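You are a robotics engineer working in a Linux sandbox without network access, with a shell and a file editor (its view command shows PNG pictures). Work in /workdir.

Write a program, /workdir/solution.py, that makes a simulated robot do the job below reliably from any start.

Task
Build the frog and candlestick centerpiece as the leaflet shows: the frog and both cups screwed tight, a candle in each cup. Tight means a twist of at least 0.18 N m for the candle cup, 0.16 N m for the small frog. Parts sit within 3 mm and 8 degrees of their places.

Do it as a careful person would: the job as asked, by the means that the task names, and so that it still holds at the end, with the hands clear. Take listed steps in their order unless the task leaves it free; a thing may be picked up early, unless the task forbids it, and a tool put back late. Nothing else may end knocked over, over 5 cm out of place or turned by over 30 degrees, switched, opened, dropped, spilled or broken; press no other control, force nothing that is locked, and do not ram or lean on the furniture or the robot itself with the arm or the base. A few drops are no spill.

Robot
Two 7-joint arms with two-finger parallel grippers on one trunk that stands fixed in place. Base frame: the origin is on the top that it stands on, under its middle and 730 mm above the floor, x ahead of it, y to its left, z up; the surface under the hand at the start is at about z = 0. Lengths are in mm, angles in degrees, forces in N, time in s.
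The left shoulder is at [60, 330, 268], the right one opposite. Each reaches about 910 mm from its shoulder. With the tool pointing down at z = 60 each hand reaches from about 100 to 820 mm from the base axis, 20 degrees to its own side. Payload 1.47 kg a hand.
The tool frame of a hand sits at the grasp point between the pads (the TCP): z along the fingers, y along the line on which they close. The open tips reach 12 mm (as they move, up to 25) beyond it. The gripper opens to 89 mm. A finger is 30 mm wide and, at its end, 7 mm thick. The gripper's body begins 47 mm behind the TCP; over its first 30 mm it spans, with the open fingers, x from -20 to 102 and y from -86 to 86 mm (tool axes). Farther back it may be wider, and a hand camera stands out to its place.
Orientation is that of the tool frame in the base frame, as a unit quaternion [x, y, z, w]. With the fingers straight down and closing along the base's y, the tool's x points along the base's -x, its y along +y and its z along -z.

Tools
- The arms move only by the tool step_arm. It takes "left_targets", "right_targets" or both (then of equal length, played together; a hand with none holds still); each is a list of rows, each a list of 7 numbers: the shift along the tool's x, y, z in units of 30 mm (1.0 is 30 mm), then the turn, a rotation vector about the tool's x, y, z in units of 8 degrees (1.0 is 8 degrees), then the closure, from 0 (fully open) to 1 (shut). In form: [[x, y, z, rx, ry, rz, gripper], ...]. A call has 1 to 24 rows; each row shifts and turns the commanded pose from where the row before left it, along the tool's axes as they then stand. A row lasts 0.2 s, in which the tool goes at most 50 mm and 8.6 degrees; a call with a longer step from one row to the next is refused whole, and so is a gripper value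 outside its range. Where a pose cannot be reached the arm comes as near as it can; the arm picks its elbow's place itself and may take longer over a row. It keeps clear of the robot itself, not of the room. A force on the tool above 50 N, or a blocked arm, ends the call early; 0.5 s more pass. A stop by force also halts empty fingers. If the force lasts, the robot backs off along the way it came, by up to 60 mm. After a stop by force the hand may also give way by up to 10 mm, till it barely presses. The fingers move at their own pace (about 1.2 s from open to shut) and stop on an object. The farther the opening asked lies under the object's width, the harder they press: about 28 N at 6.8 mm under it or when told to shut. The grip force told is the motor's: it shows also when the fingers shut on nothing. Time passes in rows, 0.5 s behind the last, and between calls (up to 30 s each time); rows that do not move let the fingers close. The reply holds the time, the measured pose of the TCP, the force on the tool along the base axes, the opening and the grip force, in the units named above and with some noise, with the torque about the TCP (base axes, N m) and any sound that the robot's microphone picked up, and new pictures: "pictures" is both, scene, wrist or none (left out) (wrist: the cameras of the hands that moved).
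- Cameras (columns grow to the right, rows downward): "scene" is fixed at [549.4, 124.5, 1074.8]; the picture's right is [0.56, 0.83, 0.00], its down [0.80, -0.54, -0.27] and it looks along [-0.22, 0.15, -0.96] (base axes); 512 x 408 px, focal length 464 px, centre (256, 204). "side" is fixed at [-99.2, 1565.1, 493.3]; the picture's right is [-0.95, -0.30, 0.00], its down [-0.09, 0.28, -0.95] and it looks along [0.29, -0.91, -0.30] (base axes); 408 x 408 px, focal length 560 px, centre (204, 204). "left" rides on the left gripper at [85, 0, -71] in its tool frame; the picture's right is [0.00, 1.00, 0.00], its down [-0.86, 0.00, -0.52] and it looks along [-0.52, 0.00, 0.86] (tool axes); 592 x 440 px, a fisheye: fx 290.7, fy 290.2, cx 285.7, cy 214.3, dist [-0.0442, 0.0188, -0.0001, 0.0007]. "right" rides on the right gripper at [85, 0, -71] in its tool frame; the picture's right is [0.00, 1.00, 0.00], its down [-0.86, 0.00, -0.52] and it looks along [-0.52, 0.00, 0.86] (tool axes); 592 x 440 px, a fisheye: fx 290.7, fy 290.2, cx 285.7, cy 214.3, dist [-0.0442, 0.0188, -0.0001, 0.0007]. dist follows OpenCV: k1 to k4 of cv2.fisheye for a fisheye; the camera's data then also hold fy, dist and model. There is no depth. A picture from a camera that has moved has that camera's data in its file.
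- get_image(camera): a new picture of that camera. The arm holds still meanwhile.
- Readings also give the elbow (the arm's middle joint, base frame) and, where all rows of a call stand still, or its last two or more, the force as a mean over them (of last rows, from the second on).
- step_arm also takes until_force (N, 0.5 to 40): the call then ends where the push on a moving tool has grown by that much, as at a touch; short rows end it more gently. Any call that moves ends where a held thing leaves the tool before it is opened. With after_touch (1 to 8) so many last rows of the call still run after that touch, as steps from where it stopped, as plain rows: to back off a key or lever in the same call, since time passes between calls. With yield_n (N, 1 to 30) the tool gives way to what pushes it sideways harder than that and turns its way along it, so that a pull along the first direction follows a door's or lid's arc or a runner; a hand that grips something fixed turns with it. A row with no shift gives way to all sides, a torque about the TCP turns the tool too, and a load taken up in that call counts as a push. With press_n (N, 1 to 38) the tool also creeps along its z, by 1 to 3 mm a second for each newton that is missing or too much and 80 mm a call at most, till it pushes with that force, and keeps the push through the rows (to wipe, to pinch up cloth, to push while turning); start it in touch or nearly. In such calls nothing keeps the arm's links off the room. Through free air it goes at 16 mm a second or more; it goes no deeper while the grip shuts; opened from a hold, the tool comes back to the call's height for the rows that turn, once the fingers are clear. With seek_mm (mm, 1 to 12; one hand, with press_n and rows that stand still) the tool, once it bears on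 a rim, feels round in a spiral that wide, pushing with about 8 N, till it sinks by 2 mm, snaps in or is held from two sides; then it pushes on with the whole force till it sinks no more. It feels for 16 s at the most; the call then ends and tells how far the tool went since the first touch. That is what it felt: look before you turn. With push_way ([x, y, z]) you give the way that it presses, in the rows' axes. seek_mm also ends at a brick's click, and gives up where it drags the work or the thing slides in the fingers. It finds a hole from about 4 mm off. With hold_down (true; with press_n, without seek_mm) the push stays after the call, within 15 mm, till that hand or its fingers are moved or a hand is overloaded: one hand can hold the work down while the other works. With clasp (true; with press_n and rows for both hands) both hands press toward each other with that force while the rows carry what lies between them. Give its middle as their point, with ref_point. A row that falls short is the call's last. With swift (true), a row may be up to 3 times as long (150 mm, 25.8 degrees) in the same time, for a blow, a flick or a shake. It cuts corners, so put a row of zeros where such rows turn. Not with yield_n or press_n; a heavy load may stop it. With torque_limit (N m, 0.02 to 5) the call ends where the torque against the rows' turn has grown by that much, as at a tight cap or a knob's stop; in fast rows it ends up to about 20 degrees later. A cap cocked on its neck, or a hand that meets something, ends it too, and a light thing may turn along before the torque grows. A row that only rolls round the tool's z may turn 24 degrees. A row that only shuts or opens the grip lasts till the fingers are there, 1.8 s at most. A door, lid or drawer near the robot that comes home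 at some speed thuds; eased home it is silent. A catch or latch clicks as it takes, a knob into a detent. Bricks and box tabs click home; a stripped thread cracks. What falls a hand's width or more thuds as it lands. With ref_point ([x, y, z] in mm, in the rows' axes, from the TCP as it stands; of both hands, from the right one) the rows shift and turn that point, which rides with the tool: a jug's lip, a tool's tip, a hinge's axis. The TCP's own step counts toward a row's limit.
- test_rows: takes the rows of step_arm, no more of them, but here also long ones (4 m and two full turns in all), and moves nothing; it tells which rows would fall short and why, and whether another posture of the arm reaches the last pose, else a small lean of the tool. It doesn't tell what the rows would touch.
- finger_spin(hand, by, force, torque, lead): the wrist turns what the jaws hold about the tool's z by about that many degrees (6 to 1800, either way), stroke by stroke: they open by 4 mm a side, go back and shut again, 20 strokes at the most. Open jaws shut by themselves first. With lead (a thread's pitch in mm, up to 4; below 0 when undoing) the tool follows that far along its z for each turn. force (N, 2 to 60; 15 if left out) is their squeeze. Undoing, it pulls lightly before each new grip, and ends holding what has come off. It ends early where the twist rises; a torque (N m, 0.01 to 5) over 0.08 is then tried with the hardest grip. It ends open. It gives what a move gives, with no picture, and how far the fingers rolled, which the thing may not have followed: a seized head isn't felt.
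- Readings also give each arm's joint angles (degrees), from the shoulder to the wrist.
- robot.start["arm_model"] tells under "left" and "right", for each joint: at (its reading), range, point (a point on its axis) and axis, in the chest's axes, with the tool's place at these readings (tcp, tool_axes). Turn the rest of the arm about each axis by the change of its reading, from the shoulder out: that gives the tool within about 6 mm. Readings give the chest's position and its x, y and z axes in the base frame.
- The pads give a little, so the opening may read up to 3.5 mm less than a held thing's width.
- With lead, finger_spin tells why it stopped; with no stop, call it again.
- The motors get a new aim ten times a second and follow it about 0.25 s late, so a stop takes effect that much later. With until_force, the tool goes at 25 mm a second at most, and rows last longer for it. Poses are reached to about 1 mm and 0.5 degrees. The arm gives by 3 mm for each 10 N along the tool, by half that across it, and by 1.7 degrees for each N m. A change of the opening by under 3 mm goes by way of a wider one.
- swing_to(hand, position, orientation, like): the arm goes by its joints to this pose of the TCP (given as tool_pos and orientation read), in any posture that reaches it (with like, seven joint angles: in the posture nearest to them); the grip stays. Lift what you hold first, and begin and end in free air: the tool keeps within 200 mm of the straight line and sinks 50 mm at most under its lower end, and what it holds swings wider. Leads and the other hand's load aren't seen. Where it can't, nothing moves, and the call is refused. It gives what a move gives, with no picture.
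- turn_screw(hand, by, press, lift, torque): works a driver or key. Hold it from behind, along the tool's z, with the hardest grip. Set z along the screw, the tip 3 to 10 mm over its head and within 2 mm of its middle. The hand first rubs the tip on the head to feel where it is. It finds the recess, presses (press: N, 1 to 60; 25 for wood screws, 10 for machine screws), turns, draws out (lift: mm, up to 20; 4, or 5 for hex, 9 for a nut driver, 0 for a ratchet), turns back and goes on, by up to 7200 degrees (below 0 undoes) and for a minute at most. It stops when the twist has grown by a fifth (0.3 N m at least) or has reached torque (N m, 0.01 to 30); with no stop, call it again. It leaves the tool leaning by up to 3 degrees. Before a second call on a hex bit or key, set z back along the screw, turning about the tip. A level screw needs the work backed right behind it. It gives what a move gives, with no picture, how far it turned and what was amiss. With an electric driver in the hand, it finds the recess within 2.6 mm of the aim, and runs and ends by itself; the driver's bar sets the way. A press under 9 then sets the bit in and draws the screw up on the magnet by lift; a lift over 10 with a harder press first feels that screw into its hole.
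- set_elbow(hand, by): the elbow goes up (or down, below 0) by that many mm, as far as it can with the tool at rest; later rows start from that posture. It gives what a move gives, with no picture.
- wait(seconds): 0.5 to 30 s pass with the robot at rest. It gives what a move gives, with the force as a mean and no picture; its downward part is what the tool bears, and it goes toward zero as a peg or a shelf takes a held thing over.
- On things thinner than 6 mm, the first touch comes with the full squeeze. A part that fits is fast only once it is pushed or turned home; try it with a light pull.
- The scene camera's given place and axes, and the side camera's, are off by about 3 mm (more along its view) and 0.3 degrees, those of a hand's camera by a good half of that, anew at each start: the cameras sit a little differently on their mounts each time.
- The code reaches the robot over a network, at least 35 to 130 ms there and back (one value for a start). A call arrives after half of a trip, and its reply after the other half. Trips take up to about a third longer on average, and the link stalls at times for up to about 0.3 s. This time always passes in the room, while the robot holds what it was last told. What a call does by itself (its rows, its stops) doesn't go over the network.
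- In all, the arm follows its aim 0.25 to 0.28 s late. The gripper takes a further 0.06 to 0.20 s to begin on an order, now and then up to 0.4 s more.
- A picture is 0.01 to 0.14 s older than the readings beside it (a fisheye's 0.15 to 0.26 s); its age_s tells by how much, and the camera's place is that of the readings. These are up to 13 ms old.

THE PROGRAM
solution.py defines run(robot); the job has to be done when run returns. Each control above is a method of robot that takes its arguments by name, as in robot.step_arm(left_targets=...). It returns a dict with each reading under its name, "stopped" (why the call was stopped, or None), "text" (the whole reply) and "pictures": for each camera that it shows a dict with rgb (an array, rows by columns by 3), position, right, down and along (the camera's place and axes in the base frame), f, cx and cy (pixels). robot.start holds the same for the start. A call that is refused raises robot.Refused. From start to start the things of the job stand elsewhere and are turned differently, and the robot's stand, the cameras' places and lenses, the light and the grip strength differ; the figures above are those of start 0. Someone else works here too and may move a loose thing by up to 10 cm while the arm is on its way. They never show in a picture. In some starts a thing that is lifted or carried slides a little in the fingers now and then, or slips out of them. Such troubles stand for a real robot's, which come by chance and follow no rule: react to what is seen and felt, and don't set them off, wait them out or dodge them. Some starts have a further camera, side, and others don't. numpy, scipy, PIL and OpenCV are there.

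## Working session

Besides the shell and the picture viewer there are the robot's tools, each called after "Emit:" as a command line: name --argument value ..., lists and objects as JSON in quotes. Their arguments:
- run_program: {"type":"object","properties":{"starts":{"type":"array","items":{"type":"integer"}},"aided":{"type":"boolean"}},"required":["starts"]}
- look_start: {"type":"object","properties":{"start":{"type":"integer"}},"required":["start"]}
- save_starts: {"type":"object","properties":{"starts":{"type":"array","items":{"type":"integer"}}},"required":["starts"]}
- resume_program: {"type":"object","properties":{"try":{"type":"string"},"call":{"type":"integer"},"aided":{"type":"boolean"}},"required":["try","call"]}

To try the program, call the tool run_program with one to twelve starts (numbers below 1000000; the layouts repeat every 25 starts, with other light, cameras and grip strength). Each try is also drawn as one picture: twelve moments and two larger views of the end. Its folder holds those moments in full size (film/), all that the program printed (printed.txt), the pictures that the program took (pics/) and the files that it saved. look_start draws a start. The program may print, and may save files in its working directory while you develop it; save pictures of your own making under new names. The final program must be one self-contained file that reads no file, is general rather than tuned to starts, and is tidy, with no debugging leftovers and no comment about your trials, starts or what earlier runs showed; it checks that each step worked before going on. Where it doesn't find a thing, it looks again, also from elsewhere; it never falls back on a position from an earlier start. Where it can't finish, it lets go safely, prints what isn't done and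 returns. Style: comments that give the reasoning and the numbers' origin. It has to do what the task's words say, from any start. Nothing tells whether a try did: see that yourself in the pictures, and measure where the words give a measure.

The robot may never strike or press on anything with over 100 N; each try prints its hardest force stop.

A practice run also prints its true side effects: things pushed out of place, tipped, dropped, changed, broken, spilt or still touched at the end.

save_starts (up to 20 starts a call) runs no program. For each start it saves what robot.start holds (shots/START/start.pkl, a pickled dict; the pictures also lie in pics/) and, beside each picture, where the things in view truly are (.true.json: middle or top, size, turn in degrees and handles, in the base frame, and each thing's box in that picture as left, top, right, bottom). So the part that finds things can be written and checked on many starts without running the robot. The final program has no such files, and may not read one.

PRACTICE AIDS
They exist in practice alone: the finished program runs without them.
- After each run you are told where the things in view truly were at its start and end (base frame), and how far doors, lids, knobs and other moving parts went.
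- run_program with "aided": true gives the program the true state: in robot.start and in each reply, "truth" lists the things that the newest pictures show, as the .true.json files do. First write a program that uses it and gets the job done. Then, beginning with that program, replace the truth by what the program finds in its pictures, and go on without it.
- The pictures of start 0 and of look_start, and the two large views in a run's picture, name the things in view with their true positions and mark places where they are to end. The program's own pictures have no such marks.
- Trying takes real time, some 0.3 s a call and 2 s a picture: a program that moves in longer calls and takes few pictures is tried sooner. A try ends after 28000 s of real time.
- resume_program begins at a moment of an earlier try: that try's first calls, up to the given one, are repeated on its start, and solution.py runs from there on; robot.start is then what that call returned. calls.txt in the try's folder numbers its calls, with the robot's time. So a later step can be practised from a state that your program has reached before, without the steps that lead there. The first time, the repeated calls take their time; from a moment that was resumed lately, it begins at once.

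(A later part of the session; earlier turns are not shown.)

```bash
cd /workdir && ls && ls src runs && cat src/p0_head.py
```

```text
_m.py
base_exp.py
cal0.py
camlib.py
colstat.py
dev.py
fit1.py
kin.py
mont.py
old
pics
prof.py
proto_common.py
runs
shots
solution.py
src
start0
t_cls.py
t_inv.py
truthlib.py
view
runs:
003_start0
004_start0
005_start0
006_start0
006_start17
006_start22
006_start24
006_start3
006_start6
007_start2
008_start0
009_start0
010_start0
011_start0
012_start0
013_start0
014_start0
015_start0
016_start0

src:
p0_head.py
p1_view.py
p2_find.py
"""Builds the frog and candlestick centerpiece with two arms and their wrist cameras.

The table is surveyed once; then each part is looked at from close by, gripped, carried to
its rod, felt onto it and checked. Lengths are in mm, angles in degrees, forces in N.
"""
from collections import namedtuple

import cv2
import numpy as np
from scipy.optimize import least_squares
from scipy.spatial.transform import Rotation

# ------------------------------------------------------------------------------------ the kit

Kind = namedtuple("Kind", "colour profile width reach")


def ball_profile(radius, height):
    """Outline of a ball that is cut flat at both ends of its bore."""
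    return [(np.sqrt(radius ** 2 - (z - height / 2) ** 2), z) for z in np.linspace(0, height, 7)]


# profile: (radius, height) corners of the turned outline, measured on close-up pictures.
# width: where the pads meet the part. reach: how high over the part's underside the finger tips
# end. Flat parts need all the depth there is; balls and the vase are held round their widest
# girth; the stem by its straight neck, as the jaws would squeeze its cone out; cups and candles
# high enough for the tips to clear the pan and the cup below them.
KINDS = {
    "finial foot": Kind("green", [(28, 0), (28, 8), (15, 13), (15, 17)], 56, 1.5),
    "tapered stem": Kind("green", [(16, 0), (16, 3), (10.5, 17), (10.5, 22)], 21, 13),
    "finial collar": Kind("green", [(14, 0), (18, 4), (18, 6), (13, 10)], 36, 1.5),
    "finial ball": Kind("green", ball_profile(28, 50), 56, 11),
    "frog": Kind("green", [(20, 0), (20, 7), (21, 20), (17, 42), (9, 56)], 43, 1.5),
    "round foot": Kind("white", [(25, 0), (25, 7), (11.5, 14), (11.5, 18)], 50, 1.5),
    "ball bead": Kind("brown", ball_profile(17, 29), 34, 3),
    "vase spindle": Kind("white", [(10, 0), (16, 7), (17.5, 15), (16, 24), (9, 42), (12, 48), (12, 52)], 35, 4),
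    "spacer ring": Kind("brass", [(16, 0), (17, 1.5), (17, 7), (15.5, 9)], 34, 1.5),
    "spool spindle": Kind("blue", [(15, 0), (15, 5), (9, 15), (15, 25), (15, 30)], 30, 1.5),
    "drip pan": Kind("brass", [(14, 0), (25, 6), (25, 10), (24, 11)], 50, 1.5),
    "candle cup": Kind("brass", [(15.5, 0), (15.5, 31), (16.5, 32), (16.5, 34)], 31, 6),
    "candle": Kind("white", [(11, 0), (11, 80)], 22, 40),
}
HEIGHT = {name: kind.profile[-1][1] for name, kind in KINDS.items()}
RADIUS = {name: max(r for r, _ in kind.profile) for name, kind in KINDS.items()}
BORE = {name: 3.6 for name in KINDS if name not in ("frog", "candle")} | {"candle cup": 11.5}
SCREWED = ("frog", "candle cup")

BASE_SIZE = (300, 90, 22)
RODS = {"tall": (105, 179.5), "middle": (0, 128), "short": (-105, 140)}  # along the base, tip height

# The leaflet's steps 2 to 10, in its order.
STEPS = (
    [(name, "middle") for name in ("finial foot", "tapered stem", "finial collar", "finial ball", "frog")]
    + [(name, "tall") for name in ("round foot", "ball bead", "vase spindle", "spacer ring",
                                   "spool spindle", "drip pan")]
    + [(name, "short") for name in ("round foot", "vase spindle", "ball bead", "drip pan")]
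    + [("candle cup", "tall"), ("candle cup", "short"), ("candle", "short"), ("candle", "tall")]
)

# ----------------------------------------------------------------------------------- geometry

UP = np.array([0.0, 0.0, 1.0])
DOWN = np.diag([-1.0, 1.0, -1.0])  # the tool's axes with the fingers straight down


def turn(axis, angle):
    return Rotation.from_euler(axis, angle, degrees=True).as_matrix()


def spin(vector):
    return Rotation.from_rotvec(vector, degrees=True).as_matrix()


def spin_of(matrix):
    return Rotation.from_matrix(matrix).as_rotvec(degrees=True)


def wrap(angle):
    return (angle + 180) % 360 - 180


def heading(angle):
    return np.array([np.cos(np.radians(angle)), np.sin(np.radians(angle)), 0.0])


def bearing(vector):
    return np.degrees(np.arctan2(vector[1], vector[0]))


def unit(vectors):
    return vectors / np.maximum(np.linalg.norm(vectors, axis=-1, keepdims=True), 1e-9)


def apart(p, q):
    """Distance between two points as seen from above."""
    return float(np.hypot(p[0] - q[0], p[1] - q[1]))


def ramp(x, zero, one):
    return np.clip((x - zero) / (one - zero), 0, 1)


def circles(profile, foot, axis=UP, count=32):
    """Points on the circles of a turned outline whose underside has its middle at foot."""
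    u = unit(np.cross(axis, [1, 0, 0] if abs(axis[0]) < 0.9 else [0, 1, 0]))
    angles = np.linspace(0, 2 * np.pi, count, endpoint=False)[:, None]
    ring = np.cos(angles) * u + np.sin(angles) * np.cross(axis, u)
    return np.concatenate([foot + z * axis + r * ring for r, z in profile])
```

```bash
cd /workdir && cat src/p1_view.py src/p2_find.py
```

```text
# ----------------------------------------------------------------------------------- pictures

# The wrist camera's place and axes (right, down, along) in the tool frame, from the data sheet.
CAMERA_AT = np.array([85.0, 0.0, -71.0])
CAMERA_AXES = np.array([[0, 1, 0], [-0.856, 0, -0.517], [-0.517, 0, 0.856]])


def finger_tip(opening):
    """How far the tips reach beyond the TCP: they swing on 55 mm links, 12 mm out when open."""
    return np.sqrt(55 ** 2 - (opening / 2 - 9.04) ** 2) - 30.04


class View:
    """A picture, its camera, and how much each pixel looks like each material."""

    def __init__(self, picture, hand=None):
        self.hand, self.lens = hand, {k: v for k, v in picture.items() if k != "rgb"}
        self.size = np.array(picture["rgb"].shape[1::-1])
        self.axes = np.array([picture["right"], picture["down"], picture["along"]], float)
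        self.position = np.array(picture["position"], float)
        self.usable = np.ones(picture["rgb"].shape[:2], np.uint8)
        if hand:
            self.tcp, self.tool = hand.position.copy(), self.axes.T @ CAMERA_AXES
            self.mask_gripper(hand.opening)
            self.remount(hand.mount)
        self.sort_colours(picture["rgb"])

    def remount(self, mount):
        """Places the camera by the tool's reading and the mount's error (shift, turn)."""
        self.position = self.tcp + self.tool @ (CAMERA_AT + mount[:3])
        self.axes = CAMERA_AXES @ (self.tool @ spin(mount[3:])).T

    def mask_gripper(self, opening):
        """Leaves out the fingers, the palm and the black corners outside the fisheye's circle."""
        self.remount(np.zeros(6))
        self.usable[:] = 0
        cv2.circle(self.usable, (round(self.lens["cx"]), round(self.lens["cy"])), 300, 1, -1)
        self.usable[368:] = 0
        tip = finger_tip(opening)
        for side in (-1, 1):
            for section in ([(-1, 1), (10, 1), (16, -42), (-1, -42)], [(-1, -36), (18, -36), (44, -70), (-1, -70)]):
                corners = [(x, side * (opening / 2 + y), tip + z) for y, z in section for x in (-17, 17)]
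                pixels = self.project(self.tcp + np.array(corners) @ self.tool.T)
                cv2.fillConvexPoly(self.usable, cv2.convexHull(pixels.round().astype(np.int32)), 0)

    def project(self, points):
        lens, q = self.lens, (points - self.position) @ self.axes.T
        off = np.maximum(np.hypot(q[..., 0], q[..., 1]), 1e-9)
        if "dist" in lens:
            angle = np.arctan2(off, q[..., 2])
            radius = angle * np.polyval([*lens["dist"][::-1], 1], np.minimum(angle, 1.5) ** 2)
        else:
            radius = off / np.maximum(q[..., 2], 1e-3)
        focal = [lens["f"], lens.get("fy", lens["f"])]
        return q[..., :2] * (radius / off)[..., None] * focal + [lens["cx"], lens["cy"]]

    def rays(self, pixels):
        lens = self.lens
        q = (pixels - np.array([lens["cx"], lens["cy"]])) / [lens["f"], lens.get("fy", lens["f"])]
        radius = np.maximum(np.linalg.norm(q, axis=-1, keepdims=True), 1e-9)
        angle = np.arctan(radius)
        if "dist" in lens:
            for _ in range(5):
                angle = radius / np.polyval([*lens["dist"][::-1], 1], angle ** 2)
        return np.concatenate([q * np.sin(angle) / radius, np.cos(angle)], -1) @ self.axes

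    def on_level(self, pixels, height):
        """Where the pixels' rays meet a level plane; rays that don't fall end far away."""
        rays = self.rays(pixels)
        return self.position + rays * ((height - self.position[2]) / np.minimum(rays[..., 2:], -1e-3))

    def sample(self, image, pixels):
        flat = np.clip(pixels, -9, 9999).reshape(-1, 2).astype(np.float32)
        grid = np.resize(flat, (len(flat) // 1000 + 1, 1000, 2))  # cv2.remap wants short rows
        values = cv2.remap(image, grid, None, cv2.INTER_LINEAR)
        return values.reshape(-1, *image.shape[2:])[:len(flat)].reshape(*pixels.shape[:-1], *image.shape[2:])

    def sees(self, pixels):
        return self.sample(self.usable, pixels) > 0

    def sort_colours(self, rgb):
        """Exposure and colour cast change with every picture, so colours are taken as log ratios
        to the table's. The table is the commonest warm tone where the work top should be."""
        logs = np.log(cv2.GaussianBlur(rgb.astype(np.float32), (0, 0), 0.6) + 6)
        tones = logs @ np.array([[1 / 3, 1, 0], [1 / 3, -1, 1], [1 / 3, 0, -1]], np.float32)
        pixels = np.mgrid[2:self.size[0]:5, 2:self.size[1]:5].reshape(2, -1).T.astype(float)
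        ground = self.on_level(pixels, 0)
        wanted = self.sees(pixels) & (np.abs(ground[:, :2] - [300, 0]) < [380, 1000]).all(1)
        wood = self.sample(tones, pixels[wanted] if wanted.sum() > 300 else pixels)
        wood = wood[wood[:, 0] > np.log(30)] if (wood[:, 0] > np.log(30)).sum() > 100 else wood
        warmth = wood[:, 1] + wood[:, 2]
        table = np.median(wood[np.abs(warmth - np.percentile(warmth, 75)) < 0.05], 0)
        for _ in range(3):
            table = np.median(wood[np.linalg.norm(wood[:, 1:] - table[1:], axis=1) < 0.1], 0)
        self.tones = (tones - table).astype(np.float32)

    def colour(self, name, pixels=None):
        """0 to 1 for each pixel. The limits lie midway between the materials' measured tones."""
        light, red, yellow = np.moveaxis(self.tones if pixels is None else self.sample(self.tones, pixels), -1, 0)
        if name == "green":
            return ramp(red, -0.14, -0.26) * ramp(yellow - red, 0.1, 0.3)
        if name == "blue":
            return ramp(red, -0.17, -0.27) * ramp(yellow, -0.24, -0.36)
        if name == "brass":
            return ramp(yellow - red, 0.08, 0.2) * ramp(red, -0.24, -0.18) * ramp(yellow - 0.25 * light, -0.2, -0.1)
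        if name == "brown":
            return ramp(red - yellow, 0.06, 0.14) * ramp(red, -0.08, -0.02) * ramp(light, 0.2, 0)
        if name == "white":
            return ramp(red, -0.05, -0.1) * ramp(red, -0.28, -0.22) * ramp(yellow, 0, -0.05) * ramp(light, -0.4, -0.1)
        if name == "grey":
            return ramp(yellow, -0.1, -0.18) * ramp(red, -0.02, -0.08) * ramp(red, -0.32, -0.26)
        return ramp(np.abs(red - 0.4 * yellow), 0.09, 0.05) * ramp(np.abs(yellow), 0.17, 0.11) * ramp(light, -1.4, -1.1)

    def normals(self, points, tangents):
        along = unit(self.project(points + 0.1 * unit(tangents)) - self.project(points))
        return along[:, ::-1] * [1, -1]

    def outline(self, name, foot, axis=UP, count=48):
        """Points spread evenly round a part's outline as seen from here, and its way at each.
        Stretches where the convex hull only bridges a waist are left out."""
        points = circles(KINDS[name].profile, foot, axis)
        sight = unit(points.mean(0) - self.position)
        across = unit(np.cross(sight, self.axes[1]))
        q = (points - self.position) @ np.array([across, np.cross(sight, across), sight]).T
        flat = (1000 * q[:, :2] / q[:, 2:]).astype(np.float32)
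        hull = cv2.convexHull(flat, returnPoints=False)[:, 0]
        following = np.roll(hull, -1)
        lengths = np.linalg.norm(flat[following] - flat[hull], axis=1)
        ends = np.cumsum(lengths)
        at = (np.arange(count) + 0.5) / count * ends[-1]
        i = np.searchsorted(ends, at)
        chords = points[following[i]] - points[hull[i]]
        spread = points[following[i]] - chords * ((ends[i] - at) / lengths[i])[:, None]
        bridge = (np.abs(following[i] // 32 - hull[i] // 32) > 1) & (np.linalg.norm(chords, axis=1) > 15)
        return spread[~bridge], chords[~bridge]

    def edge_strength(self, points, tangents, span):
        """For each model point, how much of an edge lies at each half pixel along its normal."""
        normals = self.normals(points, tangents)
        offsets = np.arange(-span - 1, span + 1.1, 0.5)
        pixels = self.project(points)[:, None] + offsets[:, None] * normals[:, None]
        tones = self.sample(self.tones, pixels) * [1, 3, 2.5]  # hue varies less than light does
        step = np.linalg.norm(tones[:, 4:] - tones[:, :-4], axis=2).astype(np.float32)
        peak = cv2.dilate(step, np.ones((1, 11)))
        # Wood grain steps by under 0.08 in two pixels, a part's edge by 0.25 or more.
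        return ramp(step, 0.05, 0.25) * (step / (peak + 1e-6)) ** 4, normals


def bore(name, foot, axis=UP, count=16):
    """Points round the mouth of a part's hole, and the circle's way at each."""
    middle = foot + HEIGHT[name] * axis
    points = circles([(BORE[name], 0)], middle, axis, count)
    return points, np.cross(axis, points - middle)


def part_edges(view, name, foot, axis=UP):
    edges = [view.outline(name, foot, axis)]
    if name in BORE and (view.position - foot - HEIGHT[name] * axis) @ axis > 20:
        edges.append(bore(name, foot, axis))
    return tuple(np.concatenate(part) for part in zip(*edges))


def match(models, motions, spans):
    """Slides model edges over pictures. models: (view, points, tangents) each. motions: for each
    freedom, a function that gives the points' shift for one unit of it. spans: how far each is
    searched. Gives the best amounts, and for each model the share of its edge that was found."""
    strengths, slopes, owners = [], [], []
    for index, (view, points, tangents) in enumerate(models):
        pixels = view.project(points)
        seen = view.sees(pixels)
        if seen.sum() < 6:
            continue
        points, pixels = points[seen], pixels[seen]
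        strength, normals = view.edge_strength(points, tangents[seen], 30)
        slopes.append(np.stack([((view.project(points + move(points)) - pixels) * normals).sum(1) for move in motions]))
        strengths.append(strength)
        owners.append(np.full(len(points), index))
    best, shares = np.zeros(len(motions)), np.zeros(len(models))
    if not strengths:
        return best, shares
    strength, slope, owner = np.concatenate(strengths), np.concatenate(slopes, 1), np.concatenate(owners)
    rows = np.arange(len(owner))

    def found(amounts):
        at = np.clip(2 * (amounts @ slope + 30), 0, strength.shape[1] - 1.001)
        low = at.astype(int)
        return strength[rows, low] * (1 + low - at) + strength[rows, low + 1] * (at - low)

    # A coarse grid in steps of about a pixel, then finer ones round the best point.
    spans = np.array(spans, float)
    steps = np.maximum(1 / np.abs(slope).max(1), spans / (20 if len(spans) < 3 else 7))
    for _ in range(3):
        ticks = [np.arange(-np.ceil(span / step), np.ceil(span / step) + 1) * step for span, step in zip(spans, steps)]
        grid = best + np.stack(np.meshgrid(*ticks), -1).reshape(-1, len(spans))
        best = grid[np.argmax(found(grid).sum(1))]
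        spans, steps = steps, steps / 3
    return best, np.bincount(owner, found(best), len(models)) / np.maximum(np.bincount(owner, None, len(models)), 1)


def shift(vector):
    return lambda points: np.asarray(vector, float)


LEVEL_SHIFTS = [shift([1, 0, 0]), shift([0, 1, 0])]


# ------------------------------------------------------------------------------ finding things


class Part:
    """A loose part. foot is the middle of its underside."""

    def __init__(self, name, foot, score=0.0):
        self.name, self.foot, self.score = name, np.array(foot, float), score


def on_table(point):
    return -80 < point[0] < 760 and abs(point[1]) < 1000


def guesses(view, names):
    """(name, foot) for each patch of colour that has about the size of such a part."""
    for colour in {KINDS[name].colour for name in names}:
        mask = cv2.morphologyEx(((view.colour(colour) > 0.5) & (view.usable > 0)).astype(np.uint8),
                                cv2.MORPH_OPEN, np.ones((3, 3)))
        _, _, stats, middles = cv2.connectedComponentsWithStats(mask)
        for area, middle in zip(stats[1:, cv2.CC_STAT_AREA], middles[1:]):
            for name in (name for name in names if KINDS[name].colour == colour and area >= 25):
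                # The shaded side of a white part takes on the table's colour; its top stays white.
                foot = view.on_level(middle, HEIGHT[name] * (0.7 if colour == "white" else 0.5)) * [1, 1, 0]
                if not on_table(foot) or not in_view(view, name, foot, 0.5):
                    continue
                pixels = view.project(view.outline(name, foot)[0])
                ratio = area / cv2.contourArea(pixels.astype(np.float32))
                around = middle + 1.35 * (pixels - middle)
                if (0.15 if colour == "white" else 0.45) < ratio < 1.6 and view.colour("wood", around).mean() > 0.3:
                    yield name, foot


def in_view(view, name, foot, share=0.7):
    """Whether that much of the part shows, large enough and from more than 25 degrees above."""
    sight = view.position - foot
    far = np.linalg.norm(sight)
    if far > 2.4 * view.lens["f"] or sight[2] < 0.42 * far:
        return False
    return view.sees(view.project(circles(KINDS[name].profile, foot, count=8))).mean() >= share


def colour_fit(view, name, foot, axis=UP):
    """How well the part's colour fills its outline and ends there."""
    pixels = view.project(view.outline(name, foot, axis)[0])
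    middle = view.project(foot + HEIGHT[name] / 2 * axis)
    spokes = pixels - middle
    inside = np.concatenate([middle + share * spokes for share in (0.45, 0.65, 0.85)])
    outside = pixels + 0.1 * spokes + 2 * unit(spokes)
    filled, spilt = (view.colour(KINDS[name].colour, p[view.sees(p)]).sum() / max(view.sees(p).sum(), 1)
                     for p in (inside, outside))
    return (min(1, 1.6 * filled) if KINDS[name].colour == "white" else filled) - spilt


def fit_part(views, name, foot, span):
    """The upright part that best explains the nearest views; its score is 1 for a perfect fit."""
    views = sorted((view for view in views if in_view(view, name, foot)),
                   key=lambda view: np.linalg.norm(view.position - foot) / view.lens["f"])[:6]
    if not views:
        return Part(name, foot)
    for span in (span, 2):
        step, shares = match([(view, *part_edges(view, name, foot)) for view in views], LEVEL_SHIFTS, [span] * 2)
        foot = foot + [*step, 0]
    scores = sorted(((share + colour_fit(view, name, foot)) / 2 for view, share in zip(views, shares)), reverse=True)
    # Some views are hidden by other things, so only the better ones count.
    return Part(name, foot, np.mean(scores[:max(2, len(scores) - 2)]))


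def sight_parts(views, names):
    """Every place where one of these parts may stand, best first."""
    tried, parts = [], []
    for view in views:
        for name, foot in guesses(view, names):
            if all(name != other or apart(foot, at) > 8 for other, at in tried):
                parts.append(fit_part(views, name, foot, 16 if KINDS[name].colour == "white" else 10))
                tried += [(name, foot), (name, parts[-1].foot)]
    return sorted(parts, key=lambda part: -part.score)
```

```bash
cd /workdir && cat base_exp.py proto_common.py cal0.py dev.py t_inv.py truthlib.py mont.py
```

```text
import numpy as np, pickle, time, cv2
from scipy.spatial.transform import Rotation as Rot
DOWN=np.array([[-1.,0,0],[0,1,0],[0,0,-1]])
def Rz(a): return Rot.from_euler('z',a,degrees=True).as_matrix()
def Ry(a): return Rot.from_euler('y',a,degrees=True).as_matrix()
def wrap(a): return (a+180)%360-180
def tip(w): return 12-42.04+np.sqrt(55**2-(35.465-(89-w)/2)**2)
PICS={}
def log(*a):
    with open('log.txt','a') as f: print(*a,file=f)
class Arm:
    def __init__(s,robot,side):
        s.r=robot; s.side=side; s.read(robot.start); s.grip=1-robot.start[side+'_opening']/89 if robot.start[side+'_finger_force']<3 else 1.0; s.grip=float(np.clip(s.grip,0,1)); s.sync()
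        s.sign=1 if side=='left' else -1; s.S=np.array([60,330.*s.sign])
    def read(s,rep):
        s.rep=rep
        s.p=np.array(rep[s.side+'_tool_pos']); s.R=Rot.from_quat(rep[s.side+'_orientation']).as_matrix()
        s.F=np.array(rep[s.side+'_ft_force']); s.q=np.array(rep[s.side+'_joint angles'])
    def sync(s): s.cp=s.p.copy(); s.cR=s.R.copy()
    def rowsof(s,poses):
        out=[];p0,R0=s.cp,s.cR
        for p,R in poses:
            out.append([float(v) for v in (*(R0.T@(p-p0)/30),*(Rot.from_matrix(R0.T@R).as_rotvec(degrees=True)/8),s.grip)]); p0,R0=p,R
        return out
    def follow(s,poses,hold=0,tag='go',**kw):
        rows=s.rowsof(poses)+[[0,0,0,0,0,0,s.grip]]*hold
        t=time.time()
        for i in range(0,len(rows),24):
            s.read(s.r.step_arm(**{s.side+'_targets':rows[i:i+24]},pictures='none',**kw))
            if s.rep['stopped']: break
        p,R=poses[-1]; s.cp=p; s.cR=R
        e=s.p-p; er=Rot.from_matrix(R.T@s.R).as_rotvec(degrees=True)
        s.say('%s %s err %s %s'%(tag,p.round(1),e.round(1),er.round(1))+' real %.1f'%(time.time()-t))
        if s.rep['stopped'] or np.linalg.norm(e)>7 or np.linalg.norm(er)>2 or 'press_n' in kw: s.sync()
        return s.rep
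    def go(s,p,R=None,step=45,**kw):
        p=np.array(p,float); R=s.cR if R is None else R
        rv=Rot.from_matrix(s.cR.T@R).as_rotvec(degrees=True)
        n=max(1,int(np.ceil(max(np.linalg.norm(p-s.cp)/step,np.linalg.norm(rv)/8))))
        return s.follow([(s.cp+(p-s.cp)*i/n,s.cR@Rot.from_rotvec(rv*i/n,degrees=True).as_matrix()) for i in range(1,n+1)],**kw)
    def polar(s,p):
        d=p[:2]-s.S; return np.hypot(*d),np.degrees(np.arctan2(d[1],d[0]))
    def yaw(s): return np.degrees(np.arctan2(-s.cR[1,0],-s.cR[0,0]))
    def travel(s,p,yaw,**kw):
        p=np.array(p,float)
        r0,a0=s.polar(s.cp); r1,a1=s.polar(p); y0=s.yaw()
        t0=-s.sign*-s.q[6]; t0=t0+wrap(y0-a0-180-t0); t1=wrap(yaw-a1-180)
        def pose(f):
            r,a,t,z=(1-f)*np.array([r0,a0,t0,s.cp[2]])+f*np.array([r1,a1,t1,p[2]])
            return np.array([*(s.S+r*np.array([np.cos(np.radians(a)),np.sin(np.radians(a))])),z]),Rz(a+t+180)@DOWN
        L=np.linalg.norm([r1-r0,max(r0,r1)*np.radians(a1-a0),p[2]-s.cp[2]]); T=abs(a1+t1-a0-t0)
        n=max(1,int(np.ceil(max(L/45,T/8))))
        return s.follow([pose(i/n) for i in range(1,n+1)],tag='travel',**kw)
    def settle(s,p,R=None,tol=.3,n=5):
        p=np.array(p,float); R=s.cR if R is None else R
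        for i in range(n):
            if np.abs(s.p-p).max()<tol: break
            s.cp=p+.6*(s.p-p); s.follow([(p,R)],hold=0,tag='settle')
        s.cp=p
    def fingers(s,w,hold=1):
        s.grip=float(np.clip(1-w/89,0,1)); s.read(s.r.step_arm(**{s.side+'_targets':[[0,0,0,0,0,0,s.grip]]*hold},pictures='none')); s.say('fingers %s %s'%(w,s.p))
    def say(s,txt):
        r=s.rep
        ex=[l[:200] for l in r['text'].split('\n') if not l.startswith(('left_','right_','chest','time_s')) and 'joints allow' not in l]
        log(s.side[0],txt,'t',r['time_s'],'F',r[s.side+'_ft_force'],'T',r[s.side+'_torque'],'op',r[s.side+'_opening'],r[s.side+'_finger_force'],'q',s.q.round().astype(int)[[2,3,6]],ex or '')
    def pic(s,name,cam=None):
        cam=cam or s.side
        c=s.r.get_image(camera=cam)['pictures'][cam]; c['tcp']=s.p.copy(); c['R']=s.R.copy(); c['opening']=s.rep[s.side+'_opening']; PICS[name]=c
        pickle.dump(c,open('p_%03d_%s.pkl'%(len(PICS),name),'wb'))
        return c
def extra(r): return [l[:300] for l in r['text'].split('\n') if not l.startswith(('left_','right_','chest','time_s')) and 'joints allow' not in l]
KIND={'ffoot':(56,17,1.5),'stem':(32,22,1.5),'collar':(36,10,1.5),'ball':(56,50,14),'rfoot':(50,18,1.5),'bead':(34,29,5),'vase':(35,52,6),'ring':(34,9,1.5),'spool':(30,30,1.5),'pan':(50,11,1.5),'cup':(32,34,8),'frog':(42,57,1.5),'candle':(22,88,45)}
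W={'stem':('stem',227,479),'collar':('collar',391,592),'ball':('ball',460,238),'frog':('frog',454.8,503.2),'rfootA':('rfoot',486,611),'rfootB':('rfoot',356,-6),'beadA':('bead',465,419),'beadB':('bead',254,52),
 'vaseA':('vase',97,730),'vaseB':('vase',256,144),'ring':('ring',376,180),'spool':('spool',265,661),'panA':('pan',458,-48),'panB':('pan',127,-19),'cupA':('cup',226.4,327.7),'cupB':('cup',329.6,601.6),'candleA':('candle',397,74),'candleB':('candle',121,55)}
RODS={'tall':[342.3,485.7,180,22],'mid':[344.2,380.7,128.5,39],'short':[346.0,275.7,140,22]}
def handpts(w):
    t=tip(w); P=[]
    for s in(-1,1):
        for back,out,xs in((0,7,15),(20,10,15),(40,13,15),(55,18,12),(65,32,8),(75,42,8),(90,40,8)):
            for x in(-xs,0,xs): P+= [(x,s*(w/2+out),t-back)]
            if back<45: P+=[(x,s*w/2,t-back) for x in (-xs,0,xs)]
        P+=[(x,s*y,-47) for x in(-20,20) for y in(20,36,52)]+[(x,s*y,z) for x,z in((70,-80),(97,-64),(102,-80)) for y in(0,18)]+[(-60,s*22,-105),(45,s*10,-90)]
    return np.array(P,float)
def clearance(p,R,w,skip=None,rod=None):
    P=p+handpts(w)@R.T; best=99
    C=[(x,y,KIND[k][0]/2,KIND[k][1]) for n,(k,x,y) in W.items() if n!=skip]
    for n,(x,y,t,h) in RODS.items():
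        if n!=rod: C+=[(x,y,3,t),(x,y,28,h)]
    C+=[(60,330,65,400),(0,0,60,400)]
    for x,y,r,h in C:
        d=np.maximum(np.hypot(P[:,0]-x,P[:,1]-y)-r,P[:,2]-h); best=min(best,d.min())
    best=min(best,np.maximum(np.maximum(np.abs(P[:,0]-345)-48,np.abs(P[:,1]-381)-152),P[:,2]-22).min())
    best=min(best,np.maximum((523-P[:,0])*.866+P[:,2]*.5,np.abs(P[:,1]-260)-215).min())
    return best
def choose(A,p,w,skip=None,rod=None,rng=120):
    az=A.polar(np.array(p))[1]
    sc=[(min(clearance(np.array(p),Rz(az+180+t)@DOWN,w,skip,rod),18)-abs(t)/60,t) for t in range(-rng,rng+1,10)]
    s,t=max(sc); log('choose',skip,rod,round(s,1),t); return az+180+t
HIGH=270
def pick(A,name):
    k,x,y=W[name]; d,h,zt=KIND[k]; z=zt+tip(d); w=min(89,d+16)
    yaw=choose(A,[x,y,z],w,skip=name)
    A.grip=1-w/89
    A.travel([x,y,HIGH],yaw); A.go([x,y,h+50],hold=1); A.pic(name+'_over')
    A.go([x,y,z+5],step=15); A.settle([x,y,z],tol=.5,n=3); A.pic(name+'_at')
    A.fingers(0); hang=A.p[2]; A.go([x,y,z+30],step=15); A.go([x,y,HIGH]); A.pic(name+'_held'); del W[name]
    return k,hang
def thread(A,k,hang,rod):
    x,y,t,h=RODS[rod]; d=KIND[k][0]
    zlow=max(t-47+4,h+hang)
    yaw=choose(A,[x,y,zlow],d+12,rod=rod)
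    A.travel([x,y,HIGH],yaw); A.go([x,y,t+hang+8]); A.settle([x,y,t+hang+4],tol=.5,n=3); A.pic(k+'_on'+rod)
    A.go([x,y,t+hang-8],step=3,until_force=3)
    if A.rep['stopped']:
        log('touch at',A.p[2]-hang)
        r=A.r.step_arm(**{A.side+'_targets':[[0,0,0,0,0,0,1]]*3},press_n=5,seek_mm=5,pictures='none'); A.read(r); A.sync(); log('seek',r['time_s'],A.p,'bottom',A.p[2]-hang,extra(r))
    else:
        A.go([x,y,zlow+1],step=6,until_force=8,yield_n=1.5); A.sync(); log('direct',A.p,'bottom',A.p[2]-hang)
    A.pic(k+'_low'+rod)
    RODS[rod][3]+=KIND[k][1]
def release(A,k,rod):
    A.fingers(min(89,KIND[k][0]+12)); log('release',extra(A.rep)); A.go(A.cp+[0,0,20],step=10); A.go([*A.cp[:2],HIGH],step=30); A.pic(k+'_done'+rod)
def call(A,rows,**kw):
    r=A.r.step_arm(**{A.side+'_targets':rows},pictures='none',**kw); show(A,r); return r
def show(A,r):
    A.read(r); A.sync(); log('call',r['time_s'],A.p,'yaw %.1f'%(A.yaw()),'F',A.F,'T',r[A.side+'_torque'],r[A.side+'_opening'],A.q[6],extra(r))
def screw(A,k,hang,rod):
    x,y,t,h=RODS[rod]; az=A.polar(np.array([x,y]))[1]
    A.travel([x,y,HIGH],az+180+110); A.go([x,y,t+hang+8]); A.settle([x,y,t+hang+4],tol=.5,n=3); A.pic(k+'_on'+rod)
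    A.go([x,y,t+hang-9],step=3,until_force=3); log('touch bottom',A.p[2]-hang)
    call(A,[[0,0,0,0,0,0,1]]*3,press_n=5,seek_mm=4); log('seek bottom',A.p[2]-hang)
    call(A,[[0,0,0,0,0,1.25,1]]*22,press_n=4,torque_limit=.15,yield_n=2); log('turned bottom',A.p[2]-hang)
    p=A.p.copy(); A.go(A.p+[0,0,4],step=1,until_force=3); A.sync(); log('pull',A.p-p); A.pic(k+'_started'+rod)
    for i in range(2):
        r=A.r.finger_spin(hand=A.side,by=1800,force=15,torque=.3,lead=.9); show(A,r); A.grip=1-r[A.side+'_opening']/89; log('spin bottom',A.p[2]-hang); A.pic(k+'_spun%d'%i+rod)
        if r['stopped']: break
    A.go(A.cp+[0,0,40],step=10); A.go([*A.cp[:2],HIGH],step=30); A.pic(k+'_done'+rod)
from truthlib import *; from camlib import *; from mont import *
import pickle
from scipy.optimize import least_squares
from scipy.spatial.transform import Rotation as Rot
K=np.radians(31.134); AX=np.array([[0,1,0],[-np.cos(K),0,-np.sin(K)],[-np.sin(K),0,np.cos(K)]])
def cam(c,m):
    c=dict(c); A=np.array([c['right'],c['down'],c['along']]); R=A.T@AX
    c['position']=c['tcp']+R@(np.array([85,0,-71.])+m[:3]); A=(R@Rot.from_rotvec(m[3:6],degrees=True).as_matrix()@AX.T).T
    c['right'],c['down'],c['along']=A; return c
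def hole(c,P,r=3.6):
    a=np.linspace(0,2*np.pi,32,endpoint=False); ring=proj(c,P+r*np.stack([np.cos(a),np.sin(a),0*a],1)); ctr=ring.mean(0)
    g=np.log(cv2.GaussianBlur(c['rgb'].astype(np.float32).mean(2),(0,0),.5)+8)
    d=np.arange(-6,6.01,.125); D=np.stack(np.meshgrid(d,d),-1).reshape(-1,1,2); n=(ring-ctr)/np.linalg.norm(ring-ctr,axis=1)[:,None]
    f=lambda q: cv2.remap(g,q[...,0].astype(np.float32),q[...,1].astype(np.float32),cv2.INTER_LINEAR)
    s=np.minimum(f(ring+n+D)-f(ring-n+D),.8).mean(1); k=s.argmax(); return proj(c,P)+D[k,0],s[k]
if __name__=='__main__':
    pics=[('4'+k,v) for k,v in pickle.load(open('runs/004_start0/pics.pkl','rb')).items() if k[0]!='g']+[('6'+k,v) for k,v in runpics('006_start0').items() if k.startswith('left')]
    T=[t for t in things(0) if t['name'] not in('three-rod base','short candle')]
    obs=[]
    for n,c in pics:
        c0=cam(c,np.zeros(6))
        for i,t in enumerate(T):
            P=np.array([*t['centre'][:2],t['size'][2]]); u=proj(c0,P); d=P-c0['position']; L=np.linalg.norm(d)
            if L<400 and -d[2]/L>.55 and 60<u[0]<530 and 15<u[1]<255:
                q,s=hole(c0,P)
                if s>.3: obs.append((c,i,q,L,n))
    print(len(obs))
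    def res(x,full=False):
        m=x[:6]; dp=x[9:].reshape(-1,3)
        r=np.array([proj(cam(c,m),np.array([*T[i]['centre'][:2],T[i]['size'][2]])+dp[i]+x[6:9])-q for c,i,q,L,n in obs])
        return r if full else np.r_[r.ravel()/.3,dp.ravel()/.3,x[6:9]/[3,3,3],m[:3]/3,m[3:]/.5]
    s=least_squares(res,np.zeros(9+3*len(T)),loss='soft_l1'); r=res(s.x,True)
    sd=np.sqrt(np.diag(np.linalg.inv(s.jac.T@s.jac)))
    print('mount',s.x[:6].round(2),'world',s.x[6:9].round(2),'sd',sd[:9].round(2),'rms',np.median(np.abs(r),0),np.abs(r).max())
    print(s.x[9:].reshape(-1,3).round(1).tolist())
import glob,pickle,json,numpy as np,cv2,types
from truthlib import *; from mont import *
src=''.join(open(f).read() for f in sorted(glob.glob('/workdir/src/p*.py')))
open('/workdir/_m.py','w').write(src)
from _m import *
class FH:
    def __init__(s,side): s.side=side; s.mount=np.zeros(6)
def views(d,sel=lambda n:True):
    H={'left':FH('left'),'right':FH('right')}; out={}
    for n,c in runpics(d).items():
        if not sel(n): continue
        h=None
        if 'dist' in c:
            h=H[c.get('cam') or ('right' if n.startswith('right') else 'left')]; h.position=c['tcp']; h.opening=c['opening']
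        v=View(c,h); v.rgb=c['rgb']; v.name=n; out[n]=v
    return out
COL={'green':(0,255,0),'blue':(0,80,255),'brass':(255,220,0),'brown':(255,0,0),'white':(255,255,255),'grey':(90,0,140),'wood':(70,70,70)}
def classes(v):
    P=np.stack([v.colour(k)*(0.9 if k=='grey' else 1) for k in COL],-1); im=np.array(list(COL.values()),np.uint8)[P.argmax(-1)]; im[P.max(-1)<.5]=0
    im[v.usable==0]=v.rgb[v.usable==0]; return im
from dev import *
import time,sys
for s in map(int,sys.argv[1:]):
    V=views('006_start%d'%s); t=time.time(); P=sight_parts(list(V.values()),list(KINDS)); T=things(s)
    print('start',s,len(P),'%.1f s'%(time.time()-t)); sites=[]
    for p in P:
        for S in sites:
            if apart(S[0].foot,p.foot)<25:
                if all(q.name!=p.name for q in S): S.append(p)
                break
        else: sites.append([p])
    for S in sites[:23]:
        p=S[0]; t=min(T,key=lambda t:apart(t['centre'],p.foot)); d=apart(t['centre'],p.foot)
        ok=d<20 and t['name'].endswith(p.name)
        print('  %-14s %.2f'%(p.name,p.score),'d %.1f'%d if ok else ('WRONG '+t['name'] if d<20 else p.foot[:2].round()),'|',*['%s %.2f'%(q.name.split()[-1],q.score) for q in S[1:3]])
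import json,glob,pickle,numpy as np
def things(s):
    th={}
    for f in glob.glob(f'/workdir/shots/{s}/pics/*.true.json'):
        for t in json.load(open(f))['things']:
            th[(t['name'],tuple(t['centre']))]=t
    return list(th.values())
def start(s): return pickle.load(open(f'/workdir/shots/{s}/start.pkl','rb'))
def runpics(d):
    out={}
    for f in sorted(glob.glob(f'/workdir/runs/{d}/p_*.pkl')): out[f.split('/')[-1][6:-4]]=pickle.load(open(f,'rb'))
    return out
import cv2,numpy as np
def montage(items,path,cols=4,scale=1.0,crop=None):
    ims=[]
    for n,im in items:
        if crop: im=im[crop[1]:crop[3],crop[0]:crop[2]]
        im=cv2.resize(np.ascontiguousarray(im),None,fx=scale,fy=scale,interpolation=cv2.INTER_CUBIC if scale>1 else cv2.INTER_AREA)
        cv2.putText(im,str(n),(3,14),cv2.FONT_HERSHEY_SIMPLEX,.5,(255,255,0),1,cv2.LINE_AA); ims.append(im)
    h=max(i.shape[0] for i in ims); w=max(i.shape[1] for i in ims)
    W=np.zeros((h*((len(ims)+cols-1)//cols),w*cols,3),np.uint8)
    for k,im in enumerate(ims): W[k//cols*h:k//cols*h+im.shape[0],k%cols*w:k%cols*w+im.shape[1]]=im
    cv2.imwrite(path,W[...,::-1])
```

```bash
cd /workdir && time python3 t_inv.py 0 6 17 22; ls runs/006_start3 | head -50; cat kin.py; ls view | head -100
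```

```text
start 0 197 18.5 s
  candle         0.84 [114.  51.] | spindle 0.47 foot 0.36
  finial collar  0.83 d 1.6 | stem 0.66 frog 0.35
  vase spindle   0.82 d 1.2 | candle 0.57 foot 0.52
  drip pan       0.82 d 1.7 | cup 0.51 ring 0.35
  spacer ring    0.81 d 1.3 | cup 0.46 pan 0.29
  candle cup     0.81 [329. 603.] | ring 0.47 pan 0.34
  drip pan       0.80 d 1.8 | cup 0.56 ring 0.36
  round foot     0.80 d 0.5 |
  finial foot    0.79 d 1.1 | ball 0.59 frog 0.53
  vase spindle   0.78 d 0.2 | foot 0.60 candle 0.48
  spool spindle  0.78 d 1.5 | foot 0.24 spindle 0.24
  round foot     0.77 d 2.1 | spindle 0.49 candle 0.35
  finial ball    0.77 d 1.0 | frog 0.57 foot 0.55
  candle         0.75 d 1.5 | spindle 0.51 foot 0.42
  ball bead      0.74 d 0.4 |
  tapered stem   0.71 d 1.3 | collar 0.64
  candle cup     0.65 [226. 330.] | pan 0.48 ring 0.47
  frog           0.65 [455. 505.] | stem 0.51 foot 0.48
  ball bead      0.65 d 0.5 |
  vase spindle   0.55 [23. 29.] | foot 0.52
  round foot     0.49 [ 231. -756.] | spindle 0.47 candle 0.43
  vase spindle   0.46 [ 19. -36.] |
  spacer ring    0.46 [ 344. -759.] |
start 6 198 16.7 s
  drip pan       0.78 d 3.4 | cup 0.45 ring 0.38
  finial ball    0.77 d 3.9 | foot 0.72 frog 0.60
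  finial foot    0.75 d 2.5 | ball 0.54 frog 0.51
  round foot     0.74 d 5.0 | spindle 0.49 candle 0.36
  drip pan       0.72 d 3.7 | cup 0.46 ring 0.34
  ball bead      0.71 d 5.3 |
  vase spindle   0.70 d 3.5 | candle 0.52 foot 0.45
  vase spindle   0.69 d 4.1 | candle 0.57 foot 0.28
  spool spindle  0.69 d 2.1 |
  round foot     0.67 d 5.0 | spindle 0.47 candle 0.36
  tapered stem   0.67 d 2.7 | collar 0.56
  ball bead      0.67 d 4.2 |
  spacer ring    0.65 d 3.4 | cup 0.44 pan 0.28
  candle cup     0.64 [ 482. -864.] | pan 0.45 ring 0.42
  candle         0.64 [ 426. -588.] | spindle 0.42 foot 0.34
  candle         0.63 d 3.4 | spindle 0.42 foot 0.24
  candle cup     0.62 [ 245. -274.] | pan 0.43 ring 0.40
  finial collar  0.60 d 3.1 | stem 0.59 frog 0.27
  vase spindle   0.59 [43. -3.] | foot 0.45
  frog           0.53 [ 204. -467.] | ball 0.51 foot 0.46
  round foot     0.47 [16. 23.] | spindle 0.38
  vase spindle   0.47 [ 15. -37.] |
  finial ball    0.35 [ 248. -763.] | frog 0.21
start 17 247 21.7 s
  drip pan       0.83 d 2.1 | cup 0.52 ring 0.35
  spacer ring    0.83 d 2.2 | cup 0.42 pan 0.29
  round foot     0.82 d 1.9 | spindle 0.55 candle 0.42
  candle         0.82 [ 225. -421.] | spindle 0.46 foot 0.38
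  drip pan       0.81 d 1.2 | cup 0.50
  vase spindle   0.81 d 3.2 | candle 0.53 foot 0.49
  finial foot    0.80 d 0.6 | ball 0.59 frog 0.54
  finial collar  0.79 d 0.7 | stem 0.68 frog 0.32
  spool spindle  0.78 d 2.5 |
  round foot     0.78 d 0.6 | spindle 0.50 candle 0.38
  finial ball    0.78 d 2.0 | frog 0.58 foot 0.55
  vase spindle   0.78 d 0.6 | foot 0.58 candle 0.53
  tapered stem   0.74 d 0.9 | collar 0.65 frog 0.30
  ball bead      0.73 d 1.4 |
  candle         0.72 d 2.2 | spindle 0.36 foot 0.25
  candle cup     0.70 [241. 338.] | ring 0.45 pan 0.44
  candle cup     0.69 [ 287. -410.] | ring 0.45 pan 0.43
  ball bead      0.69 d 3.1 |
  frog           0.67 [ 370. -310.] | ball 0.51 stem 0.47
  round foot     0.53 [ 9. 24.] | spindle 0.47 candle 0.41
  candle         0.50 [ 313. -600.] | spindle 0.38 foot 0.27
  candle         0.47 [58. 17.] |
  vase spindle   0.46 [ 529. -185.] |
start 22 196 17.1 s
  round foot     0.85 d 1.8 | spindle 0.55 candle 0.41
  round foot     0.84 d 3.1 | spindle 0.53
  vase spindle   0.83 d 0.8 | foot 0.60 candle 0.50
  drip pan       0.83 d 0.9 | cup 0.46 ring 0.36
  finial ball    0.81 d 0.2 | frog 0.55 foot 0.47
  tapered stem   0.81 d 0.9 | collar 0.64 frog 0.31
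  spacer ring    0.80 d 1.4 | cup 0.50 pan 0.33
  finial foot    0.80 d 1.4 | frog 0.56 ball 0.50
  drip pan       0.80 d 0.7 | cup 0.54 ring 0.36
  spool spindle  0.77 d 1.3 |
  finial collar  0.77 d 1.6 | stem 0.72 frog 0.12
  candle         0.76 [ 415. -514.] | spindle 0.45 foot 0.26
  vase spindle   0.76 d 1.9 | candle 0.49 foot 0.49
  candle         0.75 d 2.4 | spindle 0.44 foot 0.36
  ball bead      0.74 d 2.0 |
  ball bead      0.73 d 1.1 |
  candle cup     0.72 [130. 135.] | ring 0.47 pan 0.39
  candle cup     0.67 [ 469. -530.] | ring 0.52 pan 0.38
  frog           0.66 [373.  44.] | foot 0.49 ball 0.47
  vase spindle   0.49 [16. 32.] | foot 0.47
  candle         0.46 [43. 46.] |
  finial foot    0.46 [ 394. -447.] |
  candle         0.41 [ 314. -705.] | spindle 0.29 foot 0.23
calls.txt
film
film.png
log.txt
p_001_scene.pkl
p_002_left_a0.pkl
p_003_left_a1.pkl
p_004_left_a2.pkl
p_005_left_a3.pkl
p_006_left_a4.pkl
p_007_left_m.pkl
p_008_left_b0.pkl
p_009_left_b1.pkl
p_010_left_b2.pkl
p_011_left_b3.pkl
p_012_left_b4.pkl
p_013_right_a0.pkl
p_014_right_a1.pkl
p_015_right_a2.pkl
p_016_right_a3.pkl
p_017_right_a4.pkl
p_018_right_m.pkl
p_019_right_b0.pkl
p_020_right_b1.pkl
p_021_right_b2.pkl
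p_022_right_b3.pkl
p_023_right_b4.pkl
pics
printed.txt
solution.py
import numpy as np
from scipy.spatial.transform import Rotation as Rot
def fk(m,q):
    R=np.eye(3); t=np.zeros(3); pts=[]; axes=[]
    for a,p,ax,v in zip(m['at'],m['point'],m['axis'],q):
        p=R@np.array(p)+t; ax=R@np.array(ax); ax/=np.linalg.norm(ax); pts.append(p); axes.append(ax)
        Q=Rot.from_rotvec(ax*np.radians(v-a)).as_matrix()
        R=Q@R; t=Q@(t-p)+p
    return R@np.array(m['tcp'])+t, R@np.array(m['tool_axes']).T, np.array(pts), np.array(axes)
a.png
b.png
leaf.png
s0_left.png
s0_right.png
s0_scene.png
s0_side.png
scenes0.png
scenes1.png
scenes2.png
sides.png
real	1m17.920s
user	1m17.710s
sys	0m0.870s
```

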